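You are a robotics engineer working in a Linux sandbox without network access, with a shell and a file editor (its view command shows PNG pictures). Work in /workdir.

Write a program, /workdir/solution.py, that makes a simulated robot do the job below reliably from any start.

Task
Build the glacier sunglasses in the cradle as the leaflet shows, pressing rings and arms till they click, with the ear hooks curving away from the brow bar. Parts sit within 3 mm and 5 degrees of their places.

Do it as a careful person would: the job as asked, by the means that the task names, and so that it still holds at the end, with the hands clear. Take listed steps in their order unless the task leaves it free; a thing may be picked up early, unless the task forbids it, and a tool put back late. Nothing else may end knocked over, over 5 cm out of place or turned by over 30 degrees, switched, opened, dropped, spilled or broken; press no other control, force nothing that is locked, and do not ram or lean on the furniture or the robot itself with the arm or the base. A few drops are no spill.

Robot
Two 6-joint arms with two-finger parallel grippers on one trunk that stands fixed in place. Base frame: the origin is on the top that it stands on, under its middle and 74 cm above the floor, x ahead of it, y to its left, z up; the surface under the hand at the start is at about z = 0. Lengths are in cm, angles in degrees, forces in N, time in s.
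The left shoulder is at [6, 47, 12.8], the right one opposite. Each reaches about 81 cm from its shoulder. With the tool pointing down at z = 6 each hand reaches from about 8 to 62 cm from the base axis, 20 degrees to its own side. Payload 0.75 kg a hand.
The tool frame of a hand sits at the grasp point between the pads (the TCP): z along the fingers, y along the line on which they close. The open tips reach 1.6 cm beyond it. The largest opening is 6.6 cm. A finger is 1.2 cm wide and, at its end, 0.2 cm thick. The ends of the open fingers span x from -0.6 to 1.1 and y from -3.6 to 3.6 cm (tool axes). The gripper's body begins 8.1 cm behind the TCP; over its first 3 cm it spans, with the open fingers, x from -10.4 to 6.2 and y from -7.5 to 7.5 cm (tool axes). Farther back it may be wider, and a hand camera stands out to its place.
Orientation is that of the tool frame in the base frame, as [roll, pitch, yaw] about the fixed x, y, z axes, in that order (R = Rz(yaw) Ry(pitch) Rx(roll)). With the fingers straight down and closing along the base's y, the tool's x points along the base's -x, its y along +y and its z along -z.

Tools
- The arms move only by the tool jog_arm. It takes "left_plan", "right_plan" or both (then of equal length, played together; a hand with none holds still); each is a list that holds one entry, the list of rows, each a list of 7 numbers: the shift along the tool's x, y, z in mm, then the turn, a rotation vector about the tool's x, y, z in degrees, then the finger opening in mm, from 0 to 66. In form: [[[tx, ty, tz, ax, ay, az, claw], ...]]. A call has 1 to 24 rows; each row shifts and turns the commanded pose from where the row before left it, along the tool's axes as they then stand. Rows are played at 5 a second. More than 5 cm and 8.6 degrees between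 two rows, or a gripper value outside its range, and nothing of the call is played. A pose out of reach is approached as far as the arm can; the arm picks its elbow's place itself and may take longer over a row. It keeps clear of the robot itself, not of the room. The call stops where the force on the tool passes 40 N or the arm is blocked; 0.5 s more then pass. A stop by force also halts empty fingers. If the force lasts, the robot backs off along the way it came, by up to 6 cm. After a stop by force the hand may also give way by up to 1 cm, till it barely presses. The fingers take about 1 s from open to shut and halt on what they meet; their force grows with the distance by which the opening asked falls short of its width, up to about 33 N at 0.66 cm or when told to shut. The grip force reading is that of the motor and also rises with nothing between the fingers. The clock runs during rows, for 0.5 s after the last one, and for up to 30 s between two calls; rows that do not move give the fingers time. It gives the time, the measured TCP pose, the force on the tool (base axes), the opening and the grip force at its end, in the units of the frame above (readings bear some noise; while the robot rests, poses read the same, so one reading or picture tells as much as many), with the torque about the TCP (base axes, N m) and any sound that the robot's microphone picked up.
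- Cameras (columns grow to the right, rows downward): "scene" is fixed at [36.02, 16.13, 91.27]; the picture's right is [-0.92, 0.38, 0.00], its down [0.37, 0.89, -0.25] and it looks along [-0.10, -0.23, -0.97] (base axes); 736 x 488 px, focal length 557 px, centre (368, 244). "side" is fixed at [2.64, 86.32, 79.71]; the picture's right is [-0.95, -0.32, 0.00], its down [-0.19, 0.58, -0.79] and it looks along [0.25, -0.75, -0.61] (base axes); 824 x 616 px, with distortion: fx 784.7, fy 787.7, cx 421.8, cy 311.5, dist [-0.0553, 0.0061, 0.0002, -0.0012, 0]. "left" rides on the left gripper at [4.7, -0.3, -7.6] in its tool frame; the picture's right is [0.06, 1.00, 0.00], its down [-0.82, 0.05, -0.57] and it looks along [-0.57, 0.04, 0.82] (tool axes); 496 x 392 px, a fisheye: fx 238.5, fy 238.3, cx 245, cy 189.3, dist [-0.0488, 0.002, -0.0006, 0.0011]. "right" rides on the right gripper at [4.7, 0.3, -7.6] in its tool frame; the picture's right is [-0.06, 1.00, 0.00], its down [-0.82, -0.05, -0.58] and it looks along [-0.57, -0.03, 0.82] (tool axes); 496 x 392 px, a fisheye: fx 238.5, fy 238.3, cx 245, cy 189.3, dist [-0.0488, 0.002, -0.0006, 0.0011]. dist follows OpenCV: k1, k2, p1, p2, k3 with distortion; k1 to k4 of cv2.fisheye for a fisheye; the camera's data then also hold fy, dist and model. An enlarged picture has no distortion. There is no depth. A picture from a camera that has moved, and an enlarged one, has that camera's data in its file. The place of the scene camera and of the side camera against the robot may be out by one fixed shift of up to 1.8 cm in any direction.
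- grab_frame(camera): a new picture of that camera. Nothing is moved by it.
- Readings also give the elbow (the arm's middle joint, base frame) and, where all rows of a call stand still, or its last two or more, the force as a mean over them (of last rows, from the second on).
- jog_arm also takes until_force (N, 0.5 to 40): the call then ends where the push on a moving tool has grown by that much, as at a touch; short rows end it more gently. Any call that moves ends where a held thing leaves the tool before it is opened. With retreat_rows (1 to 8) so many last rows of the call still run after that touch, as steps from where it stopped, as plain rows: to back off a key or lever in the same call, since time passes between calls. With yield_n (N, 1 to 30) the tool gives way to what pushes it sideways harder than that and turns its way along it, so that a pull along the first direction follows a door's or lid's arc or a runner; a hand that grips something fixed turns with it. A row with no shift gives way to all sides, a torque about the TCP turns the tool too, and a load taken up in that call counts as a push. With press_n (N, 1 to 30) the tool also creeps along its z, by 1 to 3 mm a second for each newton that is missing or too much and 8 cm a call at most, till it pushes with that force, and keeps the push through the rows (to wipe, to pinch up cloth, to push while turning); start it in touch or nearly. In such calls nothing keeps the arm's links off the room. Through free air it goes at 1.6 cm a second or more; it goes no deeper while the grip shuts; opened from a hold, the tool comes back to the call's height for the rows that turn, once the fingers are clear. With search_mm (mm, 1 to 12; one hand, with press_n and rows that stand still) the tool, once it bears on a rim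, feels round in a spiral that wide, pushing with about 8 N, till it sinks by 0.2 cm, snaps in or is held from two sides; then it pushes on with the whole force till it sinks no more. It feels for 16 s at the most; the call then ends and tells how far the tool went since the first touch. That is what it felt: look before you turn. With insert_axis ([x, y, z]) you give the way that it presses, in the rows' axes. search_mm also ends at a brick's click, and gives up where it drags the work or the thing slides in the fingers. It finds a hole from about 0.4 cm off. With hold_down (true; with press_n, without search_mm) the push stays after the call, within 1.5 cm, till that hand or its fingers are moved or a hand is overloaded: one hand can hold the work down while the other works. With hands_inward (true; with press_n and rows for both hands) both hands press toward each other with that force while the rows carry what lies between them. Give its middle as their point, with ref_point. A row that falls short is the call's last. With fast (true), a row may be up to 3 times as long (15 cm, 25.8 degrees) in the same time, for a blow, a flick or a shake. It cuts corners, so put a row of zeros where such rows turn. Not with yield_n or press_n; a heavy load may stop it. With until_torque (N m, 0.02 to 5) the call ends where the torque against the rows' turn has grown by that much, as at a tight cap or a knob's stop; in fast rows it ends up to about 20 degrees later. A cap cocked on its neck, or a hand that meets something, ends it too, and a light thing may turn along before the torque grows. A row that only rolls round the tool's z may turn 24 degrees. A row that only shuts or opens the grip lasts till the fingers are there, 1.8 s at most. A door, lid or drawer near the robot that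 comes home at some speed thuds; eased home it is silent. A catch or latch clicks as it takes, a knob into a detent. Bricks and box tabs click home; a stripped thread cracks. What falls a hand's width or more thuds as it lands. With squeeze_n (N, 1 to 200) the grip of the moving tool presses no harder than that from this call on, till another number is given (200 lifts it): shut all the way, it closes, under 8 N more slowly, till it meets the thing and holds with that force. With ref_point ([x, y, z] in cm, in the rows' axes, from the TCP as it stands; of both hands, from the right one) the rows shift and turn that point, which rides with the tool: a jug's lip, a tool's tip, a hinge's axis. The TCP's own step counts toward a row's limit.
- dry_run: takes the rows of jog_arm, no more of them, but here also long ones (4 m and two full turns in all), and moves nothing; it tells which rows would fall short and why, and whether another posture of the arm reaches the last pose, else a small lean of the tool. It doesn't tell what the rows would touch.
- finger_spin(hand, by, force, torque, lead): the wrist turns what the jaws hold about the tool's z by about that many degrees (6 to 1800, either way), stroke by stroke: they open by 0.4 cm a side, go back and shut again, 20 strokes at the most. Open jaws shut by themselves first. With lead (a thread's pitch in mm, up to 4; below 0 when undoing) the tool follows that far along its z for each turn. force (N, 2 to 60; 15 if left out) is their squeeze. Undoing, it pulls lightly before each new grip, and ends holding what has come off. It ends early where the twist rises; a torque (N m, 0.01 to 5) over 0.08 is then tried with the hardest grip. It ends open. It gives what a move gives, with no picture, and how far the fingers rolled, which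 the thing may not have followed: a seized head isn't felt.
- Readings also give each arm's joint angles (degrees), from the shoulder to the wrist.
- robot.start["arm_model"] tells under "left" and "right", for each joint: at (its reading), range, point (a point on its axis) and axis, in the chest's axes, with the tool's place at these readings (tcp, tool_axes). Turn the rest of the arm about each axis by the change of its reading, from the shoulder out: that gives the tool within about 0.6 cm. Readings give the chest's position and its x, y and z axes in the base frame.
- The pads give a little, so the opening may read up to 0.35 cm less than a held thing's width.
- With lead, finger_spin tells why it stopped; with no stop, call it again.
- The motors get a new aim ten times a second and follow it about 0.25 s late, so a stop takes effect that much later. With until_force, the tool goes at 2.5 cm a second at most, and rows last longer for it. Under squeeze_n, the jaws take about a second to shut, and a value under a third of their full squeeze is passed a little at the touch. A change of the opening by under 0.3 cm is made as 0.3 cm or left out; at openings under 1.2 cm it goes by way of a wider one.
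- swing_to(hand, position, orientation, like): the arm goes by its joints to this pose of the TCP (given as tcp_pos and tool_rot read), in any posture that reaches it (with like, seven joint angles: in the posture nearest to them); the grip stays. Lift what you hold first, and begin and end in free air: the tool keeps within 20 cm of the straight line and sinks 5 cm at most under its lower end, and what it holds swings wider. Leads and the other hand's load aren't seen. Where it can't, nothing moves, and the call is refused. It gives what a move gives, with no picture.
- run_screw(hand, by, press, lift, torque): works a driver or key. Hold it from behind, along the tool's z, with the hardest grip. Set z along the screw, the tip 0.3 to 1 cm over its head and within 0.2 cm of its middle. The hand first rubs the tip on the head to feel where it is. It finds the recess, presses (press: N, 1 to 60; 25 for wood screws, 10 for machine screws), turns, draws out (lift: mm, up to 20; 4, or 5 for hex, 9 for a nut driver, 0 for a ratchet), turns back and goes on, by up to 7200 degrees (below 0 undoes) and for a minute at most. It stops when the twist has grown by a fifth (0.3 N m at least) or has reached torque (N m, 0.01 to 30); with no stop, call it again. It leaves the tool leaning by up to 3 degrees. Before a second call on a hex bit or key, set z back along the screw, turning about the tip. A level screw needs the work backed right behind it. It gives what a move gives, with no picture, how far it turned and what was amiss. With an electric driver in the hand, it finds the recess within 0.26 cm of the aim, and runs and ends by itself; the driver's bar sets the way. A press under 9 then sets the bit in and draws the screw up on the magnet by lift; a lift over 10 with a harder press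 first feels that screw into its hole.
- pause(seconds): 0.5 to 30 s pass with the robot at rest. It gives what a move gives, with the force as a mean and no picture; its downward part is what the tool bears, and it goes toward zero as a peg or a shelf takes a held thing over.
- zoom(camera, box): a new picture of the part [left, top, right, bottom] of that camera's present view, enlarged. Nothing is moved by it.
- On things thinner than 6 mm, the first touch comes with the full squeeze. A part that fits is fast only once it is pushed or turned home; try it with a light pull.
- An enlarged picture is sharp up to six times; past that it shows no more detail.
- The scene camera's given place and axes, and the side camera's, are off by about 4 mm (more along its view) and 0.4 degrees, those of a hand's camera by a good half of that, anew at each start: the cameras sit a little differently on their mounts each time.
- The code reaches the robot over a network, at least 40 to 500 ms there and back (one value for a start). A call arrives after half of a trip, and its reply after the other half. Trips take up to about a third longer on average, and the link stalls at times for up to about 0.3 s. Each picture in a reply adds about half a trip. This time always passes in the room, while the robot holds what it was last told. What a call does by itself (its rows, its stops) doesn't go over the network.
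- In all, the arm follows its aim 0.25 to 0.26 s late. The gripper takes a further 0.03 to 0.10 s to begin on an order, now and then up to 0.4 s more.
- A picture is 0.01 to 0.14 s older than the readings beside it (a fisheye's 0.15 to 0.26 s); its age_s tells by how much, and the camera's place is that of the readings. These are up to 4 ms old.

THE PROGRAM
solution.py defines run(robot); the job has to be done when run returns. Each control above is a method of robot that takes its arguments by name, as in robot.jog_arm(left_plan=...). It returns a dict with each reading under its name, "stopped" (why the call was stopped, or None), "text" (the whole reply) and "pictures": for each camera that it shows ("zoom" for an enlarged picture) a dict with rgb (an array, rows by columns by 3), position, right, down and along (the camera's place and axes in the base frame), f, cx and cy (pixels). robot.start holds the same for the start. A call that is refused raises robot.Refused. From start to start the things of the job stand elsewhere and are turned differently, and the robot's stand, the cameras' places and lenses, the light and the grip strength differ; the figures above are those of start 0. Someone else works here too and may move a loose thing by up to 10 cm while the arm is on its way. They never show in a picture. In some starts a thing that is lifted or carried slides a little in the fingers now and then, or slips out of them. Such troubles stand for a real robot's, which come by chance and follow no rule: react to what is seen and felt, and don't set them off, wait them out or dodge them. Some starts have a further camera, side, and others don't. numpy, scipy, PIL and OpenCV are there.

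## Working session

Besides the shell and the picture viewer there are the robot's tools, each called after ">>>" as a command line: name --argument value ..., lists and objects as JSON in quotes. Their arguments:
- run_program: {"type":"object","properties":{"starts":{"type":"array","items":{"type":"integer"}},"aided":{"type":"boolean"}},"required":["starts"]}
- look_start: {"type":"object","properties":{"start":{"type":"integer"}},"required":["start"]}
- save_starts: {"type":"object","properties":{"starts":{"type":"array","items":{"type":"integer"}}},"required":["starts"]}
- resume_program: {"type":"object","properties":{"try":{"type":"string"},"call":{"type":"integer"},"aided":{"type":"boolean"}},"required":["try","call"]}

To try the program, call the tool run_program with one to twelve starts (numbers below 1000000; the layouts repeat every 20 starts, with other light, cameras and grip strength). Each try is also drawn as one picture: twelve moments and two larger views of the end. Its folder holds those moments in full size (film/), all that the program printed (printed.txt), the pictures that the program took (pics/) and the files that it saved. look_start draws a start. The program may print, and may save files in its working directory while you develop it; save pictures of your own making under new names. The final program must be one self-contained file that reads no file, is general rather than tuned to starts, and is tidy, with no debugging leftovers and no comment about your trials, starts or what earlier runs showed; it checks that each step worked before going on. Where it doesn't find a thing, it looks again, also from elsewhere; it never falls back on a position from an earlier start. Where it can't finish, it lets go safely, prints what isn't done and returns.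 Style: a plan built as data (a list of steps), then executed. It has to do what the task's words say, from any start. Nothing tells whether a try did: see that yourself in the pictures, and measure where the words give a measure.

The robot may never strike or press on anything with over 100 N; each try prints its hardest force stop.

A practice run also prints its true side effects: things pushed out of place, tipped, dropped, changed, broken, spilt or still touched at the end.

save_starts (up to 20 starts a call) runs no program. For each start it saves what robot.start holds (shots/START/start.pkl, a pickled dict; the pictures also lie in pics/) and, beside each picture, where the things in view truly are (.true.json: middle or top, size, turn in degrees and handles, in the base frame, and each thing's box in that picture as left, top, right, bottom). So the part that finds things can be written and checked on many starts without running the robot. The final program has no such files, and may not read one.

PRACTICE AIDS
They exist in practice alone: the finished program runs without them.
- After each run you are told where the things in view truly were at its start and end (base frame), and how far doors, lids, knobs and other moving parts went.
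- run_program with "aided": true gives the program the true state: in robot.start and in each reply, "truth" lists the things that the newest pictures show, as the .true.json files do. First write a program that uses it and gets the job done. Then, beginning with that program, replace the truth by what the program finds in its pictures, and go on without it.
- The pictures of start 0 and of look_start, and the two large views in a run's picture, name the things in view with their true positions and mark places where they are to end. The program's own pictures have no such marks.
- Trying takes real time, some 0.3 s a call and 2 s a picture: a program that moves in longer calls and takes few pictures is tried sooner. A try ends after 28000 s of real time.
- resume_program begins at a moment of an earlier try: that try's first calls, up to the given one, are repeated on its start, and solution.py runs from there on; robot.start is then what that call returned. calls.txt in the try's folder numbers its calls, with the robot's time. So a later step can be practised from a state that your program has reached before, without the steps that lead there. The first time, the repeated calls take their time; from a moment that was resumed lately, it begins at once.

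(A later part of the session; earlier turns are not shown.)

>>> run_program --starts '[60,61,62,63,64,65,66,67,68,69,70,71]' --aided true

```text
start 60: the program ran to its end; ended at 1217 s after 642 calls; force stops 0; side effects: none; picture: runs/023_start60/film.png
truly, at the start (base frame, cm): glacier frame middle [41.5, 16.2, 2.1], turned -90.0 degrees; dark lens middle [31.0, 21.2, 1.9], turned -90.0 degrees; side shield middle [40.8, -8.0, 2.1], turned -126.0 degrees; ear hook middle [41.1, -20.3, 3.7], turned -90.0 degrees; dark lens middle [31.0, 12.2, 1.9], turned -90.0 degrees; side shield middle [38.8, -12.8, 2.1], turned 121.0 degrees; ear hook middle [41.1, -24.8, 3.7], turned -90.0 degrees; lens ring middle [31.0, -13.8, 1.9], turned -90.0 degrees; temple arm middle [42.7, 2.8, 6.4], turned -90.0 degrees; lens ring middle [31.0, -22.8, 1.9], turned -90.0 degrees; temple arm middle [42.7, -3.2, 6.4], turned -90.0 degrees; frame cradle middle [33.0, -0.3, 1.9], turned -90.0 degrees; small parts board middle [35.5, -0.3, 1.7], turned -90.0 degrees; glacier sunglasses leaflet middle [59.2, 1.2, 13.3], turned -93.0 degrees
truly, at the end (base frame, cm): glacier frame middle [32.7, -0.8, 3.2], turned -90.0 degrees; dark lens middle [32.7, -4.4, 2.9], turned -92.0 degrees; side shield middle [40.4, -8.4, 2.1], turned -127.0 degrees; ear hook middle [40.6, -20.7, 3.7], turned -90.0 degrees; dark lens middle [32.7, 2.8, 2.9], turned -87.0 degrees; side shield middle [38.4, -13.2, 2.1], turned 121.0 degrees; ear hook middle [40.5, -25.2, 3.7], turned -90.0 degrees; lens ring middle [32.7, 2.8, 3.3], turned -94.0 degrees; temple arm middle [42.4, 2.3, 6.4], turned -90.0 degrees; lens ring middle [32.6, -4.4, 3.3], turned -93.0 degrees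; temple arm middle [42.3, -3.7, 6.4], turned -90.0 degrees; frame cradle middle [32.7, -0.6, 1.9], turned -90.0 degrees; orange cloth middle [35.7, -57.7, 2.0], its own corners [[30.0, -52.7, 0.1], [26.6, -59.2, 0.8], [45.3, -60.8, 0.1], [40.5, -48.5, 0.1]], 23% lying open; purple t-shirt middle [38.2, 58.3, 4.8], its own corners (two of the hem, then the upper outer ends) [[37.4, 67.7, 0.8], [40.1, 57.3, 0.6], [25.3, 66.4, 1.6], [44.2, 65.3, 0.5]], the middle of its top edge [35.0, 47.3, 0.9], 12% lying open; small parts board middle [35.1, -0.7, 1.7], turned -90.0 degrees; laundry tray middle [36.0, 57.5, 2.5], turned -180.0 degrees
left lens: the lens is not in its place
left ring: the ring slipped out of the right hand
The sunglasses are built.

start 61: the program ran to its end; ended at 765 s after 417 calls; force stops 0; side effects: none; picture: runs/023_start61/film.png
truly, at the start (base frame, cm): glacier frame middle [39.2, 21.7, 2.2], turned -34.0 degrees; dark lens middle [31.0, 26.2, 1.9], turned -90.0 degrees; side shield middle [41.9, 3.8, 2.1], turned 92.0 degrees; ear hook middle [41.1, -15.3, 3.7], turned -90.0 degrees; dark lens middle [31.0, 17.2, 1.9], turned -90.0 degrees; side shield middle [41.5, -10.3, 2.1], turned -90.0 degrees; ear hook middle [41.1, -19.8, 3.7], turned -90.0 degrees; lens ring middle [31.0, -8.8, 1.9], turned -90.0 degrees; temple arm middle [42.7, 7.8, 6.4], turned -90.0 degrees; lens ring middle [31.0, -17.8, 1.9], turned -90.0 degrees; temple arm middle [42.7, 1.8, 6.4], turned -90.0 degrees; frame cradle middle [33.0, 4.7, 1.9], turned -90.0 degrees; small parts board middle [35.5, 4.7, 1.7], turned -90.0 degrees; glacier sunglasses leaflet middle [59.6, 9.5, 13.3], turned -91.0 degrees
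truly, at the end (base frame, cm): glacier frame middle [18.4, 4.4, 0.6], turned -42.0 degrees; dark lens middle [21.3, 10.6, 0.1], turned -141.0 degrees; side shield middle [41.9, 3.8, 2.1], turned 92.0 degrees; ear hook middle [41.1, -15.3, 3.7], turned -90.0 degrees; dark lens middle [31.0, 17.2, 1.9], turned -90.0 degrees; side shield middle [41.5, -10.3, 2.1], turned -90.0 degrees; ear hook middle [41.1, -19.8, 3.7], turned -90.0 degrees; lens ring middle [31.0, -8.8, 1.9], turned -90.0 degrees; temple arm middle [42.7, 7.7, 6.4], turned -90.0 degrees; lens ring middle [31.0, -17.8, 1.9], turned -90.0 degrees; temple arm middle [42.7, 1.7, 6.4], turned -90.0 degrees; frame cradle middle [32.9, 4.5, 1.9], turned -89.0 degrees; small parts board middle [35.5, 4.7, 1.7], turned -90.0 degrees; glacier sunglasses leaflet middle [59.6, 9.5, 13.3], turned -91.0 degrees
left lens: something holds the right hand down
left lens: something holds the left hand down
left lens: something holds the left hand down
left lens: something holds the left hand down
left lens: something holds the left hand down
left lens: something holds the left hand down
left lens: something holds the left hand down
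left lens: something holds the left hand down
left lens: something holds the left hand down
left lens: something holds the left hand down
The hands could not be taken away: something holds the left hand down
Not done: frame, left lens, right lens, left ring, right ring.

start 62: the program ran to its end; ended at 2731 s after 1500 calls; force stops 0; side effects: none; picture: runs/023_start62/film.png
truly, at the start (base frame, cm): glacier frame middle [38.9, 17.2, 2.1], turned -29.0 degrees; dark lens middle [31.0, 21.2, 2.0], turned -90.0 degrees; side shield middle [39.9, -10.0, 2.1], turned 12.0 degrees; ear hook middle [41.1, -20.3, 3.7], turned -90.0 degrees; dark lens middle [31.0, 12.2, 1.9], turned -90.0 degrees; side shield middle [41.5, -15.3, 2.1], turned -90.0 degrees; ear hook middle [41.1, -24.8, 3.7], turned -90.0 degrees; lens ring middle [31.0, -13.8, 1.9], turned -90.0 degrees; temple arm middle [42.7, 2.8, 6.4], turned -90.0 degrees; lens ring middle [31.0, -22.8, 1.9], turned -90.0 degrees; temple arm middle [42.7, -3.2, 6.4], turned -90.0 degrees; frame cradle middle [33.0, -0.3, 1.9], turned -90.0 degrees; small parts board middle [35.5, -0.3, 1.7], turned -90.0 degrees; glacier sunglasses leaflet middle [59.0, -2.2, 13.3], turned -90.0 degrees
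truly, at the end (base frame, cm): glacier frame middle [32.9, -0.5, 3.2], turned -90.0 degrees; dark lens middle [32.9, 3.2, 2.9], turned -91.0 degrees; side shield middle [39.8, -10.0, 2.1], turned 12.0 degrees; ear hook middle [41.0, -20.3, 3.7], turned -90.0 degrees; dark lens middle [32.8, -4.0, 2.9], turned -94.0 degrees; side shield middle [41.4, -15.3, 2.1], turned -90.0 degrees; ear hook middle [41.0, -24.8, 3.7], turned -90.0 degrees; lens ring middle [32.5, -9.8, 2.4], turned -101.0 degrees; temple arm middle [42.5, 2.8, 6.4], turned -90.0 degrees; lens ring middle [30.9, -22.8, 1.9], turned -90.0 degrees; temple arm middle [42.5, -3.3, 6.4], turned -90.0 degrees; frame cradle middle [32.8, -0.3, 1.9], turned -90.0 degrees; purple t-shirt middle [38.2, 58.3, 4.8], its own corners (two of the hem, then the upper outer ends) [[37.4, 67.7, 0.8], [40.1, 57.3, 0.6], [25.3, 66.4, 1.6], [44.2, 65.3, 0.5]], the middle of its top edge [35.0, 47.3, 0.9], 12% lying open; orange cloth middle [35.7, -57.7, 2.0], its own corners [[30.0, -52.7, 0.1], [26.6, -59.2, 0.8], [45.3, -60.8, 0.1], [40.5, -48.5, 0.1]], 23% lying open; small parts board middle [35.3, -0.3, 1.7], turned -90.0 degrees; laundry tray middle [36.0, 57.5, 2.5], turned -180.0 degrees
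left lens: the frame slipped out of the right hand
left lens: the lens is not in its place
left lens: the lens is not in its place
right lens: the lens is not in its place
left ring: the ring slipped out of the right hand
left ring: a ring is not to be found
left ring: a ring is not to be found
left ring: a ring is not to be found
left ring: a ring is not to be found
left ring: a ring is not to be found
left ring: a ring is not to be found
left ring: a ring is not to be found
left ring: a ring is not to be found
left ring: the right hand was stopped: stopped in row 17 (right hand): the arm was blocked (upper arm on something outside); the commanded pose is now the measured one
Not done: left ring, right ring.

start 63: the program ran to its end; ended at 1124 s after 671 calls; force stops 10, the hardest at 49 N; side effects: gl temple1 is still touched; gl board is still touched; picture: runs/023_start63/film.png
truly, at the start (base frame, cm): glacier frame middle [38.8, 26.2, 2.0], turned 91.0 degrees; dark lens middle [31.0, 26.2, 1.9], turned -90.0 degrees; side shield middle [47.6, 11.3, 0.5], turned -39.0 degrees; ear hook middle [41.1, -15.3, 3.7], turned -90.0 degrees; dark lens middle [31.0, 17.2, 1.9], turned -90.0 degrees; side shield middle [44.7, -2.8, 2.1], turned -26.0 degrees; ear hook middle [41.1, -19.8, 3.7], turned -90.0 degrees; lens ring middle [31.0, -8.8, 1.9], turned -90.0 degrees; temple arm middle [42.7, 7.8, 6.4], turned -90.0 degrees; lens ring middle [31.0, -17.8, 1.9], turned -90.0 degrees; temple arm middle [42.7, 1.8, 6.4], turned -90.0 degrees; frame cradle middle [33.0, 4.7, 1.9], turned -90.0 degrees; small parts board middle [35.5, 4.7, 1.7], turned -90.0 degrees; glacier sunglasses leaflet middle [59.4, 7.7, 13.3], turned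 -91.0 degrees; purple t-shirt middle [38.2, 63.3, 4.8], its own corners (two of the hem, then the upper outer ends) [[37.4, 72.7, 0.8], [40.1, 62.3, 0.6], [25.3, 71.4, 1.6], [44.2, 70.3, 0.5]], the middle of its top edge [35.0, 52.3, 0.9], 12% lying open; laundry tray middle [36.0, 62.5, 2.5], turned -180.0 degrees
truly, at the end (base frame, cm): glacier frame middle [14.4, 9.6, 4.4], turned -91.0 degrees; dark lens middle [14.4, 6.0, 4.2], turned -89.0 degrees; side shield middle [47.6, 11.3, 0.5], turned -39.0 degrees; ear hook middle [21.7, -10.6, 6.3], turned -92.0 degrees; dark lens middle [14.5, 13.3, 4.1], turned -64.0 degrees; side shield middle [25.9, 1.8, 5.4], turned -28.0 degrees; ear hook middle [21.5, -15.1, 6.3], turned -92.0 degrees; lens ring middle [12.3, -3.8, 2.8], turned -92.0 degrees; temple arm middle [14.3, 16.7, 10.0], turned -91.0 degrees; lens ring middle [12.0, -12.8, 2.8], turned -92.0 degrees; temple arm middle [23.0, 6.6, 9.3], turned -93.0 degrees; small parts board middle [17.1, 9.5, 3.4], turned -92.0 degrees; frame cradle middle [14.6, 9.6, 3.2], turned -92.0 degrees; glacier sunglasses leaflet middle [59.4, 7.7, 13.3], turned -91.0 degrees; orange cloth middle [35.7, -52.7, 2.0], its own corners [[30.0, -47.7, 0.1], [26.6, -54.2, 0.8], [45.3, -55.8, 0.1], [40.5, -43.5, 0.1]], 23% lying open
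left lens: the lens slipped out of the left hand
left lens: the lens is not in its place
right lens: the lens is not in its place
right arm: the arm is not where it was
right arm: the left hand was stopped: stopped in row 13 (left hand): the force on the tool passed its limit at 49 N (the readings are from after the stop); the commanded pose is now the measured one
right arm: the left hand was stopped: stopped in row 4 (left hand): the force on the tool passed its limit at 45 N (the readings are from after the stop); the commanded pose is now the measured one
right arm: the left hand was stopped: stopped in row 3 (left hand): the force on the tool passed its limit at 45 N (the readings are from after the stop); the commanded pose is now the measured one
right arm: the left hand was stopped: stopped in row 3 (left hand): the force on the tool passed its limit at 46 N (the readings are from after the stop); the commanded pose is now the measured one
right arm: the left hand was stopped: stopped in row 3 (left hand): the force on the tool passed its limit at 45 N (the readings are from after the stop); the commanded pose is now the measured one
right arm: the left hand was stopped: stopped in row 3 (left hand): the force on the tool passed its limit at 46 N (the readings are from after the stop); the commanded pose is now the measured one
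right arm: the left hand was stopped: stopped in row 3 (left hand): the force on the tool passed its limit at 47 N (the readings are from after the stop); the commanded pose is now the measured one
right arm: the left hand was stopped: stopped in row 3 (left hand): the force on the tool passed its limit at 48 N (the readings are from after the stop); the commanded pose is now the measured one
right arm: the left hand was stopped: stopped in row 3 (left hand): the force on the tool passed its limit at 49 N (the readings are from after the stop); the commanded pose is now the measured one
The hands could not be taken away: the left hand was stopped: stopped in row 3 (left hand): the force on the tool passed its limit at 46 N (the readings are from after the stop); the commanded pose is now the measured one
Not done: right arm.

start 64: the program ran to its end; ended at 1100 s after 653 calls; force stops 0; side effects: none; picture: runs/023_start64/film.png
truly, at the start (base frame, cm): glacier frame middle [41.3, 23.1, 2.1], turned -105.0 degrees; dark lens middle [31.0, 26.2, 1.9], turned -90.0 degrees; side shield middle [46.6, -3.7, 1.5], turned -11.0 degrees; ear hook middle [41.1, -15.3, 3.7], turned -90.0 degrees; dark lens middle [31.0, 17.2, 1.9], turned -90.0 degrees; side shield middle [40.3, -9.0, 2.1], turned 71.0 degrees; ear hook middle [41.1, -19.8, 3.7], turned -90.0 degrees; lens ring middle [31.0, -8.8, 1.9], turned -90.0 degrees; temple arm middle [42.7, 7.8, 6.4], turned -90.0 degrees; lens ring middle [31.0, -17.8, 1.9], turned -90.0 degrees; temple arm middle [42.7, 1.8, 6.4], turned -90.0 degrees; frame cradle middle [33.0, 4.7, 1.9], turned -90.0 degrees; small parts board middle [35.5, 4.7, 1.7], turned -90.0 degrees; glacier sunglasses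 leaflet middle [59.8, 1.8, 13.3], turned -87.0 degrees; purple t-shirt middle [38.2, 63.3, 4.8], its own corners (two of the hem, then the upper outer ends) [[37.4, 72.7, 0.8], [40.1, 62.3, 0.6], [25.3, 71.4, 1.6], [44.2, 70.3, 0.5]], the middle of its top edge [35.0, 52.3, 0.9], 12% lying open; laundry tray middle [36.0, 62.5, 2.5], turned -180.0 degrees
truly, at the end (base frame, cm): glacier frame middle [32.8, 4.9, 3.2], turned -90.0 degrees; dark lens middle [32.8, 1.3, 2.9], turned -85.0 degrees; side shield middle [46.6, -3.7, 1.5], turned -11.0 degrees; ear hook middle [41.1, -15.2, 3.7], turned -90.0 degrees; dark lens middle [32.9, 8.5, 2.9], turned -97.0 degrees; side shield middle [40.2, -8.9, 2.1], turned 71.0 degrees; ear hook middle [41.1, -19.7, 3.7], turned -90.0 degrees; lens ring middle [30.9, -8.7, 1.9], turned -90.0 degrees; temple arm middle [39.6, 11.7, 2.5], turned -90.0 degrees; lens ring middle [31.0, -17.7, 1.9], turned -90.0 degrees; temple arm middle [42.6, 2.0, 6.4], turned -90.0 degrees; frame cradle middle [32.9, 4.8, 1.9], turned -90.0 degrees; orange cloth middle [35.7, -52.7, 2.0], its own corners [[30.0, -47.7, 0.1], [26.6, -54.2, 0.8], [45.3, -55.8, 0.1], [40.5, -43.5, 0.1]], 23% lying open; purple t-shirt middle [38.2, 63.3, 4.8], its own corners (two of the hem, then the upper outer ends) [[37.4, 72.7, 0.8], [40.1, 62.3, 0.6], [25.3, 71.4, 1.6], [44.2, 70.3, 0.5]], the middle of its top edge [35.0, 52.3, 0.9], 12% lying open; small parts board middle [35.4, 4.8, 1.7], turned -90.0 degrees; laundry tray middle [36.0, 62.5, 2.5], turned -180.0 degrees
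left lens: the lens is not in its place
right lens: the lens is not in its place
left arm: the arm slipped out of the left hand
left arm: no grasp brings the arm to its place
left arm: no grasp brings the arm to its place
left arm: no grasp brings the arm to its place
left arm: no grasp brings the arm to its place
left arm: no grasp brings the arm to its place
left arm: no grasp brings the arm to its place
left arm: no grasp brings the arm to its place
left arm: no grasp brings the arm to its place
left arm: no grasp brings the arm to its place
Not done: left arm, right arm.

start 65: the program ran to its end; ended at 1390 s after 849 calls; force stops 0; side effects: none; picture: runs/023_start65/film.png
truly, at the start (base frame, cm): glacier frame middle [41.5, 16.2, 2.1], turned -90.0 degrees; dark lens middle [31.0, 21.2, 1.9], turned -90.0 degrees; side shield middle [43.8, -14.3, 2.1], turned -174.0 degrees; ear hook middle [41.1, -20.3, 3.7], turned -90.0 degrees; dark lens middle [31.0, 12.2, 1.9], turned -90.0 degrees; side shield middle [45.4, -6.7, 2.1], turned -126.0 degrees; ear hook middle [41.1, -24.8, 3.7], turned -90.0 degrees; lens ring middle [31.0, -13.8, 1.9], turned -90.0 degrees; temple arm middle [42.7, 2.8, 6.4], turned -90.0 degrees; lens ring middle [31.0, -22.8, 1.9], turned -90.0 degrees; temple arm middle [42.7, -3.2, 6.4], turned -90.0 degrees; frame cradle middle [33.0, -0.3, 1.9], turned -90.0 degrees; small parts board middle [35.5, -0.3, 1.7], turned -90.0 degrees; glacier sunglasses leaflet middle [59.1, -0.8, 13.3], turned -91.0 degrees
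truly, at the end (base frame, cm): glacier frame middle [32.8, -0.2, 3.2], turned -90.0 degrees; dark lens middle [32.8, 3.4, 2.9], turned -89.0 degrees; side shield middle [43.7, -14.3, 2.1], turned -174.0 degrees; ear hook middle [41.0, -20.3, 3.7], turned -90.0 degrees; dark lens middle [32.8, -3.8, 2.9], turned -80.0 degrees; side shield middle [45.8, -7.0, 2.0], turned -95.0 degrees; ear hook middle [41.0, -24.8, 3.7], turned -90.0 degrees; lens ring middle [30.9, -13.8, 1.9], turned -90.0 degrees; temple arm middle [33.7, 6.8, 8.8], turned -88.0 degrees; lens ring middle [30.9, -22.8, 1.9], turned -90.0 degrees; temple arm middle [43.3, -6.1, 0.8], turned -178.0 degrees; frame cradle middle [32.9, -0.3, 1.9], turned -90.0 degrees; orange cloth middle [35.7, -57.7, 2.0], its own corners [[30.0, -52.7, 0.1], [26.6, -59.2, 0.8], [45.3, -60.8, 0.1], [40.5, -48.5, 0.1]], 23% lying open; purple t-shirt middle [38.2, 58.3, 4.8], its own corners (two of the hem, then the upper outer ends) [[37.4, 67.7, 0.8], [40.1, 57.3, 0.6], [25.3, 66.4, 1.6], [44.2, 65.3, 0.5]], the middle of its top edge [35.0, 47.3, 0.9], 12% lying open; small parts board middle [35.4, -0.3, 1.7], turned -90.0 degrees; laundry tray middle [36.0, 57.5, 2.5], turned -180.0 degrees
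left lens: the lens is not in its place
left lens: the lens is not in its place
left lens: the lens is not in its place
right lens: the lens is not in its place
right arm: the arm slipped out of the right hand
right arm: no grasp brings the arm to its place
right arm: no grasp brings the arm to its place
right arm: no grasp brings the arm to its place
right arm: no grasp brings the arm to its place
right arm: no grasp brings the arm to its place
right arm: no grasp brings the arm to its place
right arm: no grasp brings the arm to its place
right arm: no grasp brings the arm to its place
right arm: no grasp brings the arm to its place
Not done: right arm.

start 66: the program ran to its end; ended at 1641 s after 929 calls; force stops 0; side effects: none; picture: runs/023_start66/film.png
truly, at the start (base frame, cm): glacier frame middle [40.5, 16.5, 1.9], turned 68.0 degrees; dark lens middle [31.0, 16.2, 1.9], turned -90.0 degrees; side shield middle [40.7, -13.8, 2.1], turned 150.0 degrees; ear hook middle [41.1, -25.3, 3.7], turned -90.0 degrees; dark lens middle [31.0, 7.2, 1.9], turned -90.0 degrees; side shield middle [45.4, -20.7, 2.1], turned 41.0 degrees; ear hook middle [41.1, -29.8, 3.7], turned -90.0 degrees; lens ring middle [31.0, -18.8, 1.9], turned -90.0 degrees; temple arm middle [42.7, -2.2, 6.4], turned -90.0 degrees; lens ring middle [31.0, -27.8, 1.9], turned -90.0 degrees; temple arm middle [42.7, -8.2, 6.4], turned -90.0 degrees; frame cradle middle [33.0, -5.3, 1.9], turned -90.0 degrees; small parts board middle [35.5, -5.3, 1.7], turned -90.0 degrees; glacier sunglasses leaflet middle [59.3, -4.9, 13.3], turned -91.0 degrees
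truly, at the end (base frame, cm): glacier frame middle [32.6, -5.6, 3.2], turned -90.0 degrees; dark lens middle [32.6, -9.1, 2.9], turned -93.0 degrees; side shield middle [40.1, -14.2, 2.1], turned 149.0 degrees; ear hook middle [32.5, 1.5, 14.8], turned -89.0 degrees; dark lens middle [32.6, -1.9, 2.9], turned -89.0 degrees; side shield middle [44.7, -21.1, 2.1], turned 40.0 degrees; ear hook middle [32.4, -12.6, 14.8], turned -90.0 degrees; lens ring middle [30.4, -19.0, 1.9], turned -91.0 degrees; temple arm middle [33.4, -12.6, 8.8], turned -90.0 degrees; lens ring middle [29.7, -28.9, 1.7], turned -85.0 degrees; temple arm middle [33.4, 1.5, 8.8], turned -90.0 degrees; orange cloth middle [35.7, -62.7, 2.0], its own corners [[30.0, -57.7, 0.1], [26.6, -64.2, 0.8], [45.3, -65.8, 0.1], [40.5, -53.5, 0.1]], 23% lying open; frame cradle middle [32.6, -5.6, 1.9], turned -91.0 degrees; purple t-shirt middle [38.2, 53.3, 4.8], its own corners (two of the hem, then the upper outer ends) [[37.4, 62.7, 0.8], [40.1, 52.3, 0.6], [25.3, 61.4, 1.6], [44.2, 60.3, 0.5]], the middle of its top edge [35.0, 42.3, 0.9], 12% lying open; laundry tray middle [36.0, 52.5, 2.5], turned -180.0 degrees; small parts board middle [35.0, -5.6, 1.7], turned -91.0 degrees
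left lens: the lens is not in its place
right lens: the lens is not in its place
left hook: the hook slipped out of the right hand
The sunglasses are built.

start 67: the program ran to its end; ended at 1830 s after 985 calls; force stops 0; side effects: none; picture: runs/023_start67/film.png
truly, at the start (base frame, cm): glacier frame middle [38.5, 18.7, 2.1], turned -56.0 degrees; dark lens middle [31.0, 21.2, 1.9], turned -90.0 degrees; side shield middle [47.5, -12.5, 0.6], turned 60.0 degrees; ear hook middle [41.1, -20.3, 3.7], turned -90.0 degrees; dark lens middle [31.0, 12.2, 1.9], turned -90.0 degrees; side shield middle [43.6, 5.5, 2.1], turned -105.0 degrees; ear hook middle [41.1, -24.8, 3.7], turned -90.0 degrees; lens ring middle [31.0, -13.8, 1.9], turned -90.0 degrees; temple arm middle [42.7, 2.8, 6.4], turned -90.0 degrees; lens ring middle [31.0, -22.8, 1.9], turned -90.0 degrees; temple arm middle [42.7, -3.2, 6.4], turned -90.0 degrees; frame cradle middle [33.0, -0.3, 1.9], turned -90.0 degrees; small parts board middle [35.5, -0.3, 1.7], turned -90.0 degrees; glacier sunglasses leaflet middle [59.5, -0.9, 13.3], turned -92.0 degrees
truly, at the end (base frame, cm): glacier frame middle [33.0, -0.1, 3.2], turned -90.0 degrees; dark lens middle [33.1, -3.7, 2.9], turned -86.0 degrees; side shield middle [47.5, -12.5, 0.5], turned 60.0 degrees; ear hook middle [30.4, -11.0, 0.9], turned -173.0 degrees; dark lens middle [33.0, 3.5, 2.9], turned -90.0 degrees; side shield middle [43.6, 5.6, 2.1], turned -105.0 degrees; ear hook middle [32.8, 6.9, 14.8], turned -89.0 degrees; lens ring middle [30.1, -13.2, 1.7], turned -90.0 degrees; temple arm middle [33.8, 7.0, 8.8], turned -89.0 degrees; lens ring middle [30.8, -22.6, 1.9], turned -90.0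 degrees; temple arm middle [33.9, -7.1, 8.8], turned -91.0 degrees; frame cradle middle [33.0, -0.1, 1.9], turned -90.0 degrees; orange cloth middle [35.7, -57.7, 2.0], its own corners [[30.0, -52.7, 0.1], [26.6, -59.2, 0.8], [45.3, -60.8, 0.1], [40.5, -48.5, 0.1]], 23% lying open; purple t-shirt middle [38.2, 58.3, 4.8], its own corners (two of the hem, then the upper outer ends) [[37.4, 67.7, 0.8], [40.1, 57.3, 0.6], [25.3, 66.4, 1.6], [44.2, 65.3, 0.5]], the middle of its top edge [35.0, 47.3, 0.9], 12% lying open; small parts board middle [35.4, -0.2, 1.7], turned -90.0 degrees; laundry tray middle [36.0, 57.5, 2.5], turned -180.0 degrees
left lens: the lens is not in its place
right lens: the lens is not in its place
right hook: the hook slipped out of the right hand
right hook: something holds the right hand up
right hook: something holds the right hand up
right hook: no grasp brings the hook to its place
right hook: no grasp brings the hook to its place
right hook: no grasp brings the hook to its place
right hook: no grasp brings the hook to its place
right hook: no grasp brings the hook to its place
right hook: no grasp brings the hook to its place
right hook: no grasp brings the hook to its place
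Not done: right hook.

start 68: the program ran to its end; ended at 1698 s after 927 calls; force stops 0; side effects: none; picture: runs/023_start68/film.png
truly, at the start (base frame, cm): glacier frame middle [40.5, 20.7, 2.0], turned -105.0 degrees; dark lens middle [31.0, 21.2, 1.9], turned -90.0 degrees; side shield middle [45.4, -3.2, 2.1], turned 172.0 degrees; ear hook middle [41.1, -20.3, 3.7], turned -90.0 degrees; dark lens middle [31.0, 12.2, 1.9], turned -90.0 degrees; side shield middle [42.2, -12.6, 2.1], turned -109.0 degrees; ear hook middle [41.1, -24.8, 3.7], turned -90.0 degrees; lens ring middle [31.0, -13.8, 1.9], turned -90.0 degrees; temple arm middle [42.7, 2.8, 6.4], turned -90.0 degrees; lens ring middle [31.0, -22.8, 1.9], turned -90.0 degrees; temple arm middle [42.7, -3.2, 6.4], turned -90.0 degrees; frame cradle middle [33.0, -0.3, 1.9], turned -90.0 degrees; small parts board middle [35.5, -0.3, 1.7], turned -90.0 degrees; glacier sunglasses leaflet middle [58.9, 4.4, 13.3], turned -90.0 degrees; purple t-shirt middle [38.3, 58.3, 4.8], its own corners (two of the hem, then the upper outer ends) [[37.4, 67.7, 0.8], [40.1, 57.3, 0.6], [25.3, 66.4, 1.6], [44.2, 65.2, 0.5]], the middle of its top edge [35.0, 47.3, 0.9], 12% lying open; laundry tray middle [36.0, 57.5, 2.5], turned 180.0 degrees
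truly, at the end (base frame, cm): glacier frame middle [32.8, -0.4, 3.2], turned -92.0 degrees; dark lens middle [32.7, -4.0, 2.9], turned -91.0 degrees; side shield middle [45.2, -3.3, 2.1], turned 172.0 degrees; ear hook middle [32.4, -7.5, 14.8], turned -91.0 degrees; dark lens middle [32.9, 3.2, 2.9], turned -92.0 degrees; side shield middle [42.0, -12.7, 2.1], turned -109.0 degrees; ear hook middle [32.9, 6.6, 14.8], turned -91.0 degrees; lens ring middle [30.7, -13.9, 1.9], turned -90.0 degrees; temple arm middle [33.8, 6.6, 8.8], turned -91.0 degrees; lens ring middle [30.7, -22.9, 1.9], turned -90.0 degrees; temple arm middle [33.4, -7.5, 8.8], turned -93.0 degrees; orange cloth middle [35.6, -57.7, 2.0], its own corners [[30.0, -52.7, 0.1], [26.5, -59.2, 0.8], [45.3, -60.9, 0.1], [40.4, -48.5, 0.1]], 23% lying open; frame cradle middle [32.8, -0.4, 1.9], turned -90.0 degrees; purple t-shirt middle [38.3, 58.3, 4.8], its own corners (two of the hem, then the upper outer ends) [[37.4, 67.7, 0.8], [40.1, 57.3, 0.6], [25.3, 66.4, 1.6], [44.2, 65.2, 0.5]], the middle of its top edge [35.0, 47.3, 0.9], 12% lying open; laundry tray middle [36.0, 57.5, 2.5], turned 180.0 degrees; small parts board middle [35.3, -0.4, 1.7], turned -90.0 degrees
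left lens: the lens is not in its place
right lens: the lens is not in its place
left hook: the hook slipped out of the right hand
The sunglasses are built.

start 69: the program ran to its end; ended at 2042 s after 964 calls; force stops 0; side effects: none; picture: runs/023_start69/film.png
truly, at the start (base frame, cm): glacier frame middle [41.5, 21.2, 2.1], turned -90.0 degrees; dark lens middle [31.0, 26.2, 1.9], turned -90.0 degrees; side shield middle [41.5, -5.3, 2.1], turned -90.0 degrees; ear hook middle [41.1, -15.3, 3.7], turned -90.0 degrees; dark lens middle [31.0, 17.2, 1.9], turned -90.0 degrees; side shield middle [41.2, -2.5, 2.1], turned 98.0 degrees; ear hook middle [41.1, -19.8, 3.7], turned -90.0 degrees; lens ring middle [31.0, -8.8, 1.9], turned -90.0 degrees; temple arm middle [42.7, 7.8, 6.4], turned -90.0 degrees; lens ring middle [31.0, -17.8, 1.9], turned -90.0 degrees; temple arm middle [42.7, 1.8, 6.4], turned -90.0 degrees; frame cradle middle [33.0, 4.7, 1.9], turned -90.0 degrees; small parts board middle [35.5, 4.7, 1.7], turned -90.0 degrees; glacier sunglasses leaflet middle [59.0, 1.2, 13.3], turned -88.0 degrees
truly, at the end (base frame, cm): glacier frame middle [32.9, 4.6, 3.2], turned -91.0 degrees; dark lens middle [33.0, 8.2, 2.9], turned -88.0 degrees; side shield middle [33.9, 11.7, 5.3], turned -91.0 degrees; ear hook middle [41.0, -15.3, 3.7], turned -90.0 degrees; dark lens middle [32.8, 1.0, 2.9], turned -92.0 degrees; side shield middle [33.6, -2.4, 5.3], turned 87.0 degrees; ear hook middle [41.0, -19.8, 3.7], turned -90.0 degrees; lens ring middle [30.9, -8.8, 1.9], turned -90.0 degrees; temple arm middle [33.9, 11.7, 8.8], turned -91.0 degrees; lens ring middle [30.9, -17.8, 1.9], turned -90.0 degrees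; temple arm middle [33.5, -2.4, 8.8], turned -93.0 degrees; orange cloth middle [35.7, -52.7, 2.0], its own corners [[30.0, -47.7, 0.1], [26.6, -54.2, 0.8], [45.3, -55.8, 0.1], [40.5, -43.5, 0.1]], 23% lying open; frame cradle middle [32.9, 4.6, 1.9], turned -90.0 degrees; purple t-shirt middle [38.2, 63.3, 4.8], its own corners (two of the hem, then the upper outer ends) [[37.4, 72.7, 0.8], [40.1, 62.3, 0.6], [25.3, 71.4, 1.6], [44.2, 70.3, 0.5]], the middle of its top edge [35.0, 52.3, 0.9], 12% lying open; laundry tray middle [36.0, 62.5, 2.5], turned -180.0 degrees; small parts board middle [35.3, 4.7, 1.7], turned -90.0 degrees
left lens: the lens is not in its place
left lens: the lens is not in its place
left lens: the lens is not in its place
right lens: the lens does not go straight down
right shield: the shield slipped out of the right hand
The sunglasses are built.

start 70: the program ran to its end; ended at 2126 s after 1195 calls; force stops 0; side effects: none; picture: runs/023_start70/film.png
truly, at the start (base frame, cm): glacier frame middle [41.5, 16.2, 2.1], turned -90.0 degrees; dark lens middle [31.0, 21.2, 1.9], turned -90.0 degrees; side shield middle [39.4, -11.1, 2.1], turned 178.0 degrees; ear hook middle [41.1, -20.3, 3.7], turned -90.0 degrees; dark lens middle [31.0, 12.2, 1.9], turned -90.0 degrees; side shield middle [44.8, -16.8, 2.1], turned -12.0 degrees; ear hook middle [41.1, -24.8, 3.7], turned -90.0 degrees; lens ring middle [31.0, -13.8, 1.9], turned -90.0 degrees; temple arm middle [42.7, 2.8, 6.4], turned -90.0 degrees; lens ring middle [31.0, -22.8, 1.9], turned -90.0 degrees; temple arm middle [42.7, -3.2, 6.4], turned -90.0 degrees; frame cradle middle [33.0, -0.3, 1.9], turned -90.0 degrees; small parts board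 middle [35.5, -0.3, 1.7], turned -90.0 degrees; glacier sunglasses leaflet middle [59.0, 4.5, 13.3], turned -89.0 degrees
truly, at the end (base frame, cm): glacier frame middle [33.0, -0.2, 3.2], turned -88.0 degrees; dark lens middle [33.1, -3.8, 2.9], turned -88.0 degrees; side shield middle [34.0, -7.3, 5.3], turned 91.0 degrees; ear hook middle [41.0, -20.3, 3.7], turned -90.0 degrees; dark lens middle [32.8, 3.4, 2.9], turned -88.0 degrees; side shield middle [33.6, 6.9, 5.3], turned -89.0 degrees; ear hook middle [41.0, -24.8, 3.7], turned -90.0 degrees; lens ring middle [30.9, -13.8, 1.9], turned -90.0 degrees; temple arm middle [33.6, 6.8, 8.8], turned -87.0 degrees; lens ring middle [30.9, -22.8, 1.9], turned -90.0 degrees; temple arm middle [34.0, -7.3, 8.8], turned -88.0 degrees; frame cradle middle [32.9, -0.3, 1.9], turned -90.0 degrees; orange cloth middle [35.7, -57.7, 2.0], its own corners [[30.0, -52.7, 0.1], [26.6, -59.2, 0.8], [45.3, -60.8, 0.1], [40.5, -48.5, 0.1]], 23% lying open; purple t-shirt middle [38.2, 58.3, 4.8], its own corners (two of the hem, then the upper outer ends) [[37.4, 67.7, 0.8], [40.1, 57.3, 0.6], [25.3, 66.4, 1.6], [44.2, 65.3, 0.5]], the middle of its top edge [35.0, 47.3, 0.9], 12% lying open; small parts board middle [35.4, -0.3, 1.7], turned -90.0 degrees; laundry tray middle [36.0, 57.5, 2.5], turned -180.0 degrees
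left lens: the lens is not in its place
right lens: the lens is not in its place
right lens: the lens is not in its place
right lens: the lens is not in its place
right lens: the lens is not in its place
right lens: the lens is not in its place
right lens: the lens is not in its place
left shield: the shield slipped out of the right hand
The sunglasses are built.

start 71: the program ran to its end; ended at 2032 s after 970 calls; force stops 1, the hardest at 40 N; side effects: none; picture: runs/023_start71/film.png
truly, at the start (base frame, cm): glacier frame middle [42.4, 21.7, 1.9], turned -95.0 degrees; dark lens middle [31.0, 21.2, 1.9], turned -90.0 degrees; side shield middle [41.5, -10.3, 2.1], turned -90.0 degrees; ear hook middle [41.1, -20.3, 3.7], turned -90.0 degrees; dark lens middle [31.0, 12.2, 1.9], turned -90.0 degrees; side shield middle [48.1, -9.4, 0.5], turned -107.0 degrees; ear hook middle [41.1, -24.8, 3.7], turned -90.0 degrees; lens ring middle [31.0, -13.8, 1.9], turned -90.0 degrees; temple arm middle [42.7, 2.8, 6.4], turned -90.0 degrees; lens ring middle [31.0, -22.8, 1.9], turned -90.0 degrees; temple arm middle [42.7, -3.2, 6.4], turned -90.0 degrees; frame cradle middle [33.0, -0.3, 1.9], turned -90.0 degrees; small parts board middle [35.5, -0.3, 1.7], turned -90.0 degrees; glacier sunglasses leaflet middle [59.4, -1.8, 13.3], turned -89.0 degrees
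truly, at the end (base frame, cm): glacier frame middle [33.3, 0.3, 3.2], turned -91.0 degrees; dark lens middle [33.3, 3.8, 2.9], turned -91.0 degrees; side shield middle [42.2, -9.4, 2.1], turned -98.0 degrees; ear hook middle [41.9, -19.4, 3.7], turned -90.0 degrees; dark lens middle [33.2, -3.4, 2.9], turned -92.0 degrees; side shield middle [48.3, -8.6, 0.5], turned 139.0 degrees; ear hook middle [42.0, -23.9, 3.7], turned -89.0 degrees; lens ring middle [31.6, -13.2, 1.9], turned -89.0 degrees; temple arm middle [34.2, 7.3, 8.8], turned -91.0 degrees; lens ring middle [31.7, -22.1, 1.9], turned -89.0 degrees; temple arm middle [43.5, -7.5, 0.8], turned -177.0 degrees; frame cradle middle [33.3, 0.2, 1.9], turned -90.0 degrees; orange cloth middle [35.6, -57.7, 2.0], its own corners [[30.0, -52.7, 0.1], [26.5, -59.2, 0.8], [45.3, -60.9, 0.1], [40.4, -48.5, 0.1]], 23% lying open; purple t-shirt middle [38.3, 58.3, 4.8], its own corners (two of the hem, then the upper outer ends) [[37.4, 67.7, 0.8], [40.1, 57.3, 0.6], [25.3, 66.4, 1.6], [44.2, 65.2, 0.5]], the middle of its top edge [35.0, 47.3, 0.9], 12% lying open; laundry tray middle [36.0, 57.5, 2.5], turned 180.0 degrees; small parts board middle [36.0, 0.5, 1.7], turned -89.0 degrees
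left lens: the lens is not in its place
right lens: the lens is not in its place
right arm: the arm slipped out of the right hand
right arm: the fingers did not close on the arm as they should
right arm: the fingers did not close on the arm as they should
right arm: the fingers did not close on the arm as they should
right arm: something holds the right hand up
right arm: the fingers did not close on the arm as they should
right arm: the fingers did not close on the arm as they should
right arm: something holds the right hand up
right arm: the right hand was stopped: stopped in row 11 (right hand): the force on the tool passed its limit at 40 N (the readings are from after the stop); the commanded pose is now the measured one
right arm: the fingers did not close on the arm as they should
Not done: right arm.
```

```bash
cd /workdir
grep -v "look@" runs/023_start61/dev.txt | sed -n '/#### left lens/,$p' | cut -c1-170 | head -70
```

```text
#### left lens @200 t=390
pull_out@200 
grip@202 frame [-0.02 0.04 2.64 | 0.0 -0.0 -0.2]
 =behold@208 frame [-0.02 0.05 2.64 | 0.0 -0.0 -0.0] TRUE 0.0 0.1 3.2 yaw 0 tilt 0 ERR -0.0 -0.1 0.0
 =behold@214 frame [-0.01 0.06 2.64 | 0.0 -0.0 0.0] TRUE 0.0 0.1 3.2 yaw 0 tilt 0 ERR -0.0 -0.0 0.0
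 =advance@217 -1.0 0.30 True F3 w2.16 c0
 =grip@219 [-0.02 0.00 0.05 | -0.0 0.0 -0.2] F2 w0.88 c0
 =advance@227 1.0 3.00 True F-6 w0.88 c0
 =advance@232 -0.0 3.00 True F-0 w0.88 c0
 =behold@235 frame [0.01 -0.02 -0.04 | 0.2 -0.8 -0.0] TRUE -3.1 0.2 6.6 yaw 0 tilt 0 ERR 0.0 -0.0 0.0
grip@235 lens [-3.97 9.53 6.23 | -0.7 -1.5 -55.9]
 =behold@240 lens [-0.81 9.34 0.12 | -0.8 -2.8 -56.2] TRUE -4.0 9.5 6.4 yaw -56 tilt 1 ERR -0.0 -0.0 0.1
 =behold@246 lens [-0.81 9.32 0.15 | -0.6 -2.4 -56.3] TRUE -4.0 9.5 6.7 yaw -56 tilt 2 ERR -0.1 0.0 0.1
 =advance@248 -1.0 0.07 True F4 w5.84 c0
 =grip@250 [-0.03 -0.02 0.20 | -0.1 0.0 -0.1] F3 w4.40 c0
 =advance@255 0.0 0.20 True F-1 w4.40 c0
 =behold@261 frame [0.01 -0.02 -0.04 | -1.8 -0.5 0.0] TRUE -3.4 0.4 7.0 yaw 0 tilt 1 ERR -0.0 0.0 0.1
 =advance@265 0.0 0.20 True F-2 w4.40 c0
 =behold@271 frame [0.01 -0.02 -0.05 | -1.8 -0.9 0.3] TRUE -3.4 0.6 7.2 yaw 0 tilt 1 ERR -0.0 0.0 0.0
 =advance@278 0.0 0.20 True F-2 w4.40 c0
 =behold@284 frame [0.02 -0.02 -0.04 | -1.6 -0.2 1.2] TRUE -3.5 0.8 7.1 yaw -1 tilt 1 ERR -0.0 -0.0 0.1
 =advance@287 0.0 0.20 True F-0 w4.40 c0
 =behold@293 frame [0.01 -0.02 -0.05 | -1.2 0.4 0.3] TRUE -3.2 0.0 6.9 yaw 0 tilt 2 ERR -0.1 0.0 0.1
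 =pull_out@293 
 =first_leg@293 NONE
set_aside@293 left
 =advance@303 -1.0 4.99 False F22 w4.40 c0
 =ease [-11.76 6.09 0.59 | -1.0 -0.6 -52.1] F-1 w4.40 c0
let_go@304 left F-1 w4.40 c0
 =advance@309 1.0 1.00 True F-7 w4.92 c0
 =advance@312 1.0 1.50 True F-5 w4.92 c0
set_aside@312 right
 =advance@322 -1.0 7.23 False F12 w0.88 c0
 =ease [-14.96 -0.21 4.01 | -6.5 -0.8 48.7] F4 w0.88 c0
let_go@323 right F4 w0.88 c0
 =advance@328 1.0 1.00 True F-2 w2.28 c0
 =advance@334 1.0 1.50 False F-1 w6.08 c0
PRINT 334 left lens: something holds the right hand down
 =advance@340 1.0 1.50 True F-14 w4.92 c0
 =advance@344 1.0 1.50 True F-23 w4.92 c0
 =advance@354 1.0 1.50 False F-27 w4.92 c0
PRINT 354 left lens: something holds the left hand down
 =advance@361 1.0 1.50 False F-26 w4.92 c0
PRINT 361 left lens: something holds the left hand down
 =advance@368 1.0 1.50 False F-25 w4.92 c0
PRINT 368 left lens: something holds the left hand down
 =advance@375 1.0 1.50 False F-25 w4.92 c0
PRINT 375 left lens: something holds the left hand down
 =advance@382 1.0 1.50 False F-24 w4.92 c0
PRINT 382 left lens: something holds the left hand down
 =advance@389 1.0 1.50 False F-24 w4.92 c0
PRINT 389 left lens: something holds the left hand down
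 =advance@396 1.0 1.50 False F-24 w4.92 c0
PRINT 396 left lens: something holds the left hand down
 =advance@403 1.0 1.50 False F-24 w4.92 c0
PRINT 403 left lens: something holds the left hand down
 =advance@410 1.0 1.50 False F-24 w4.92 c0
PRINT 410 left lens: something holds the left hand down
 =advance@417 1.0 1.50 False F-24 w4.92 c0
PRINT 417 The hands could not be taken away: something holds the left hand down
PRINT 417 Not done: frame, left lens, right lens, left ring, right ring.
```

```bash
cd /workdir && grep -v "look@" runs/023_start63/dev.txt | sed -n '/#### left arm/,$p' | cut -c1-170 | head -60
```

```text
#### left arm @538 t=909
 =first_leg@538 arm 0.0 left w0.4/0 goal
 =first_leg@538 arm 0.3 left w0.4/15 goal
 =first_leg@538 arm 0.0 left w0.4/0 goal
grip@540 arm [9.72 2.99 0.65 | -1.2 -0.1 0.8]
 =behold@547 arm [9.73 3.03 0.65 | -0.8 0.0 0.0] TRUE 9.7 3.1 6.4 yaw 0 tilt 1 ERR 0.0 0.0 -0.0
 =behold@553 arm [9.72 3.00 0.66 | -1.1 0.2 -0.7] TRUE 9.7 3.1 6.4 yaw 0 tilt 1 ERR 0.0 0.0 0.0
 =advance@557 -1.0 0.11 True F3 w1.84 c0
 =grip@559 [0.04 0.00 -0.03 | -0.0 0.0 -0.0] F6 w0.32 c0
 =advance@567 1.0 3.30 True F-5 w0.32 c0
 =behold@570 arm [0.04 -0.00 -0.10 | 0.1 -2.0 0.1] TRUE 9.9 3.0 9.9 yaw 0 tilt 1 ERR 0.3 -0.1 0.2
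 =behold@574 arm [0.05 -0.01 -0.13 | 0.0 -2.1 0.1] TRUE 0.5 7.1 11.8 yaw 1 tilt 2 ERR 0.3 -0.1 0.2
 =behold@584 arm [-0.04 -0.00 -0.01 | 0.1 -0.6 0.2] TRUE 0.3 7.1 10.9 yaw 1 tilt 2 ERR 0.1 -0.1 0.1
    refit arm [0.00 -0.01 -0.08 | -0.0 -0.2 -0.1] 102 0.94 1.1s TRUE 0.3 7.1 10.9 yaw 1 tilt 2 ERR 0.1 -0.1 0.0
 =behold@592 arm [-0.06 -0.00 0.07 | 0.1 -0.6 0.3] TRUE 0.6 7.1 9.8 yaw 1 tilt 0 ERR 0.1 -0.1 -0.0
 =line_up@592 2 [-0.04 0.01 0.98 | 0.1 0.5 0.0]
 =advance@598 -1.0 1.38 False F12 w0.32 c1
 =ease [0.61 7.05 3.06 | -0.2 0.3 0.4] F-0 w0.32 c1
 =press@599 True F-0 w0.32 c1 peak 12
let_go@599 left F-0 w0.32 c1
 =advance@604 1.0 1.00 True F-4 w1.73 c1
 =advance@607 1.0 1.50 True F-6 w6.55 c1
 =behold@612 arm [0.79 7.06 0.42 | 0.0 0.0 -0.0] TRUE 0.6 7.1 8.8 yaw 1 tilt 0 ERR 0.0 -0.1 0.0
    refit arm [-0.00 0.00 0.00 | 0.0 0.0 -0.0] 70 0.82 1.0s TRUE 0.6 7.1 8.8 yaw 1 tilt 0 ERR 0.0 -0.1 0.0
 =gauge@612 arm [0.78 7.07 0.42 | 0.1 0.1 -0.0] TRUE 0.6 7.1 8.8 yaw 1 tilt 0 ERR 0.0 -0.1 0.0
DONE left arm [0.78 7.07 0.42 | 0.1 0.1 -0.0] TRUE 0.6 7.1 8.8 yaw 1 tilt 0 ERR 0.0 -0.1 0.0
#### right arm @612 t=1025
 =first_leg@612 arm 0.3 left w0.4/15 goal
grip@614 arm [9.70 -3.05 0.62 | -1.5 0.1 -0.9]
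 =behold@622 arm [9.72 -3.00 0.63 | -1.2 -0.2 -1.0] TRUE 9.7 -2.8 6.4 yaw 0 tilt 1 ERR 0.0 -0.1 -0.0
 =behold@629 arm [9.75 -3.01 0.66 | -1.2 -0.5 -2.3] TRUE 9.7 -2.8 6.4 yaw 0 tilt 1 ERR -0.0 -0.1 0.0
 =advance@636 -1.0 0.27 True F4 w1.76 c1
 =grip@638 [-0.12 -0.01 -0.03 | 0.0 -0.3 -0.0] F4 w0.32 c1
 =advance@646 1.0 3.30 True F-6 w0.32 c1
DROP a [9.85 -2.90 4.20 | -1.4 -0.6 -2.0]
    refit arm [0.09 0.02 0.07 | 0.4 -3.7 0.1] 30 0.27 0.6s TRUE 9.7 -2.8 6.4 yaw -2 tilt 1 ERR -0.3 -0.0 3.8
PRINT 651 right arm: the arm is not where it was
set_aside@652 left
PRINT 653 right arm: the left hand was stopped: stopped in row 13 (left hand): the force on the tool passed its limit at 49 N (the readings are from after the stop); the 
set_aside@654 left
PRINT 655 right arm: the left hand was stopped: stopped in row 4 (left hand): the force on the tool passed its limit at 45 N (the readings are from after the stop); the c
set_aside@656 left
PRINT 657 right arm: the left hand was stopped: stopped in row 3 (left hand): the force on the tool passed its limit at 45 N (the readings are from after the stop); the c
set_aside@658 left
PRINT 659 right arm: the left hand was stopped: stopped in row 3 (left hand): the force on the tool passed its limit at 46 N (the readings are from after the stop); the c
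set_aside@660 left
PRINT 661 right arm: the left hand was stopped: stopped in row 3 (left hand): the force on the tool passed its limit at 45 N (the readings are from after the stop); the c
set_aside@662 left
PRINT 663 right arm: the left hand was stopped: stopped in row 3 (left hand): the force on the tool passed its limit at 46 N (the readings are from after the stop); the c
set_aside@664 left
PRINT 665 right arm: the left hand was stopped: stopped in row 3 (left hand): the force on the tool passed its limit at 47 N (the readings are from after the stop); the c
set_aside@666 left
PRINT 667 right arm: the left hand was stopped: stopped in row 3 (left hand): the force on the tool passed its limit at 48 N (the readings are from after the stop); the c
set_aside@668 left
PRINT 669 right arm: the left hand was stopped: stopped in row 3 (left hand): the force on the tool passed its limit at 49 N (the readings are from after the stop); the c
set_aside@670 left
PRINT 671 The hands could not be taken away: the left hand was stopped: stopped in row 3 (left hand): the force on the tool passed its limit at 46 N (the readings are fro
PRINT 671 Not done: right arm.
```

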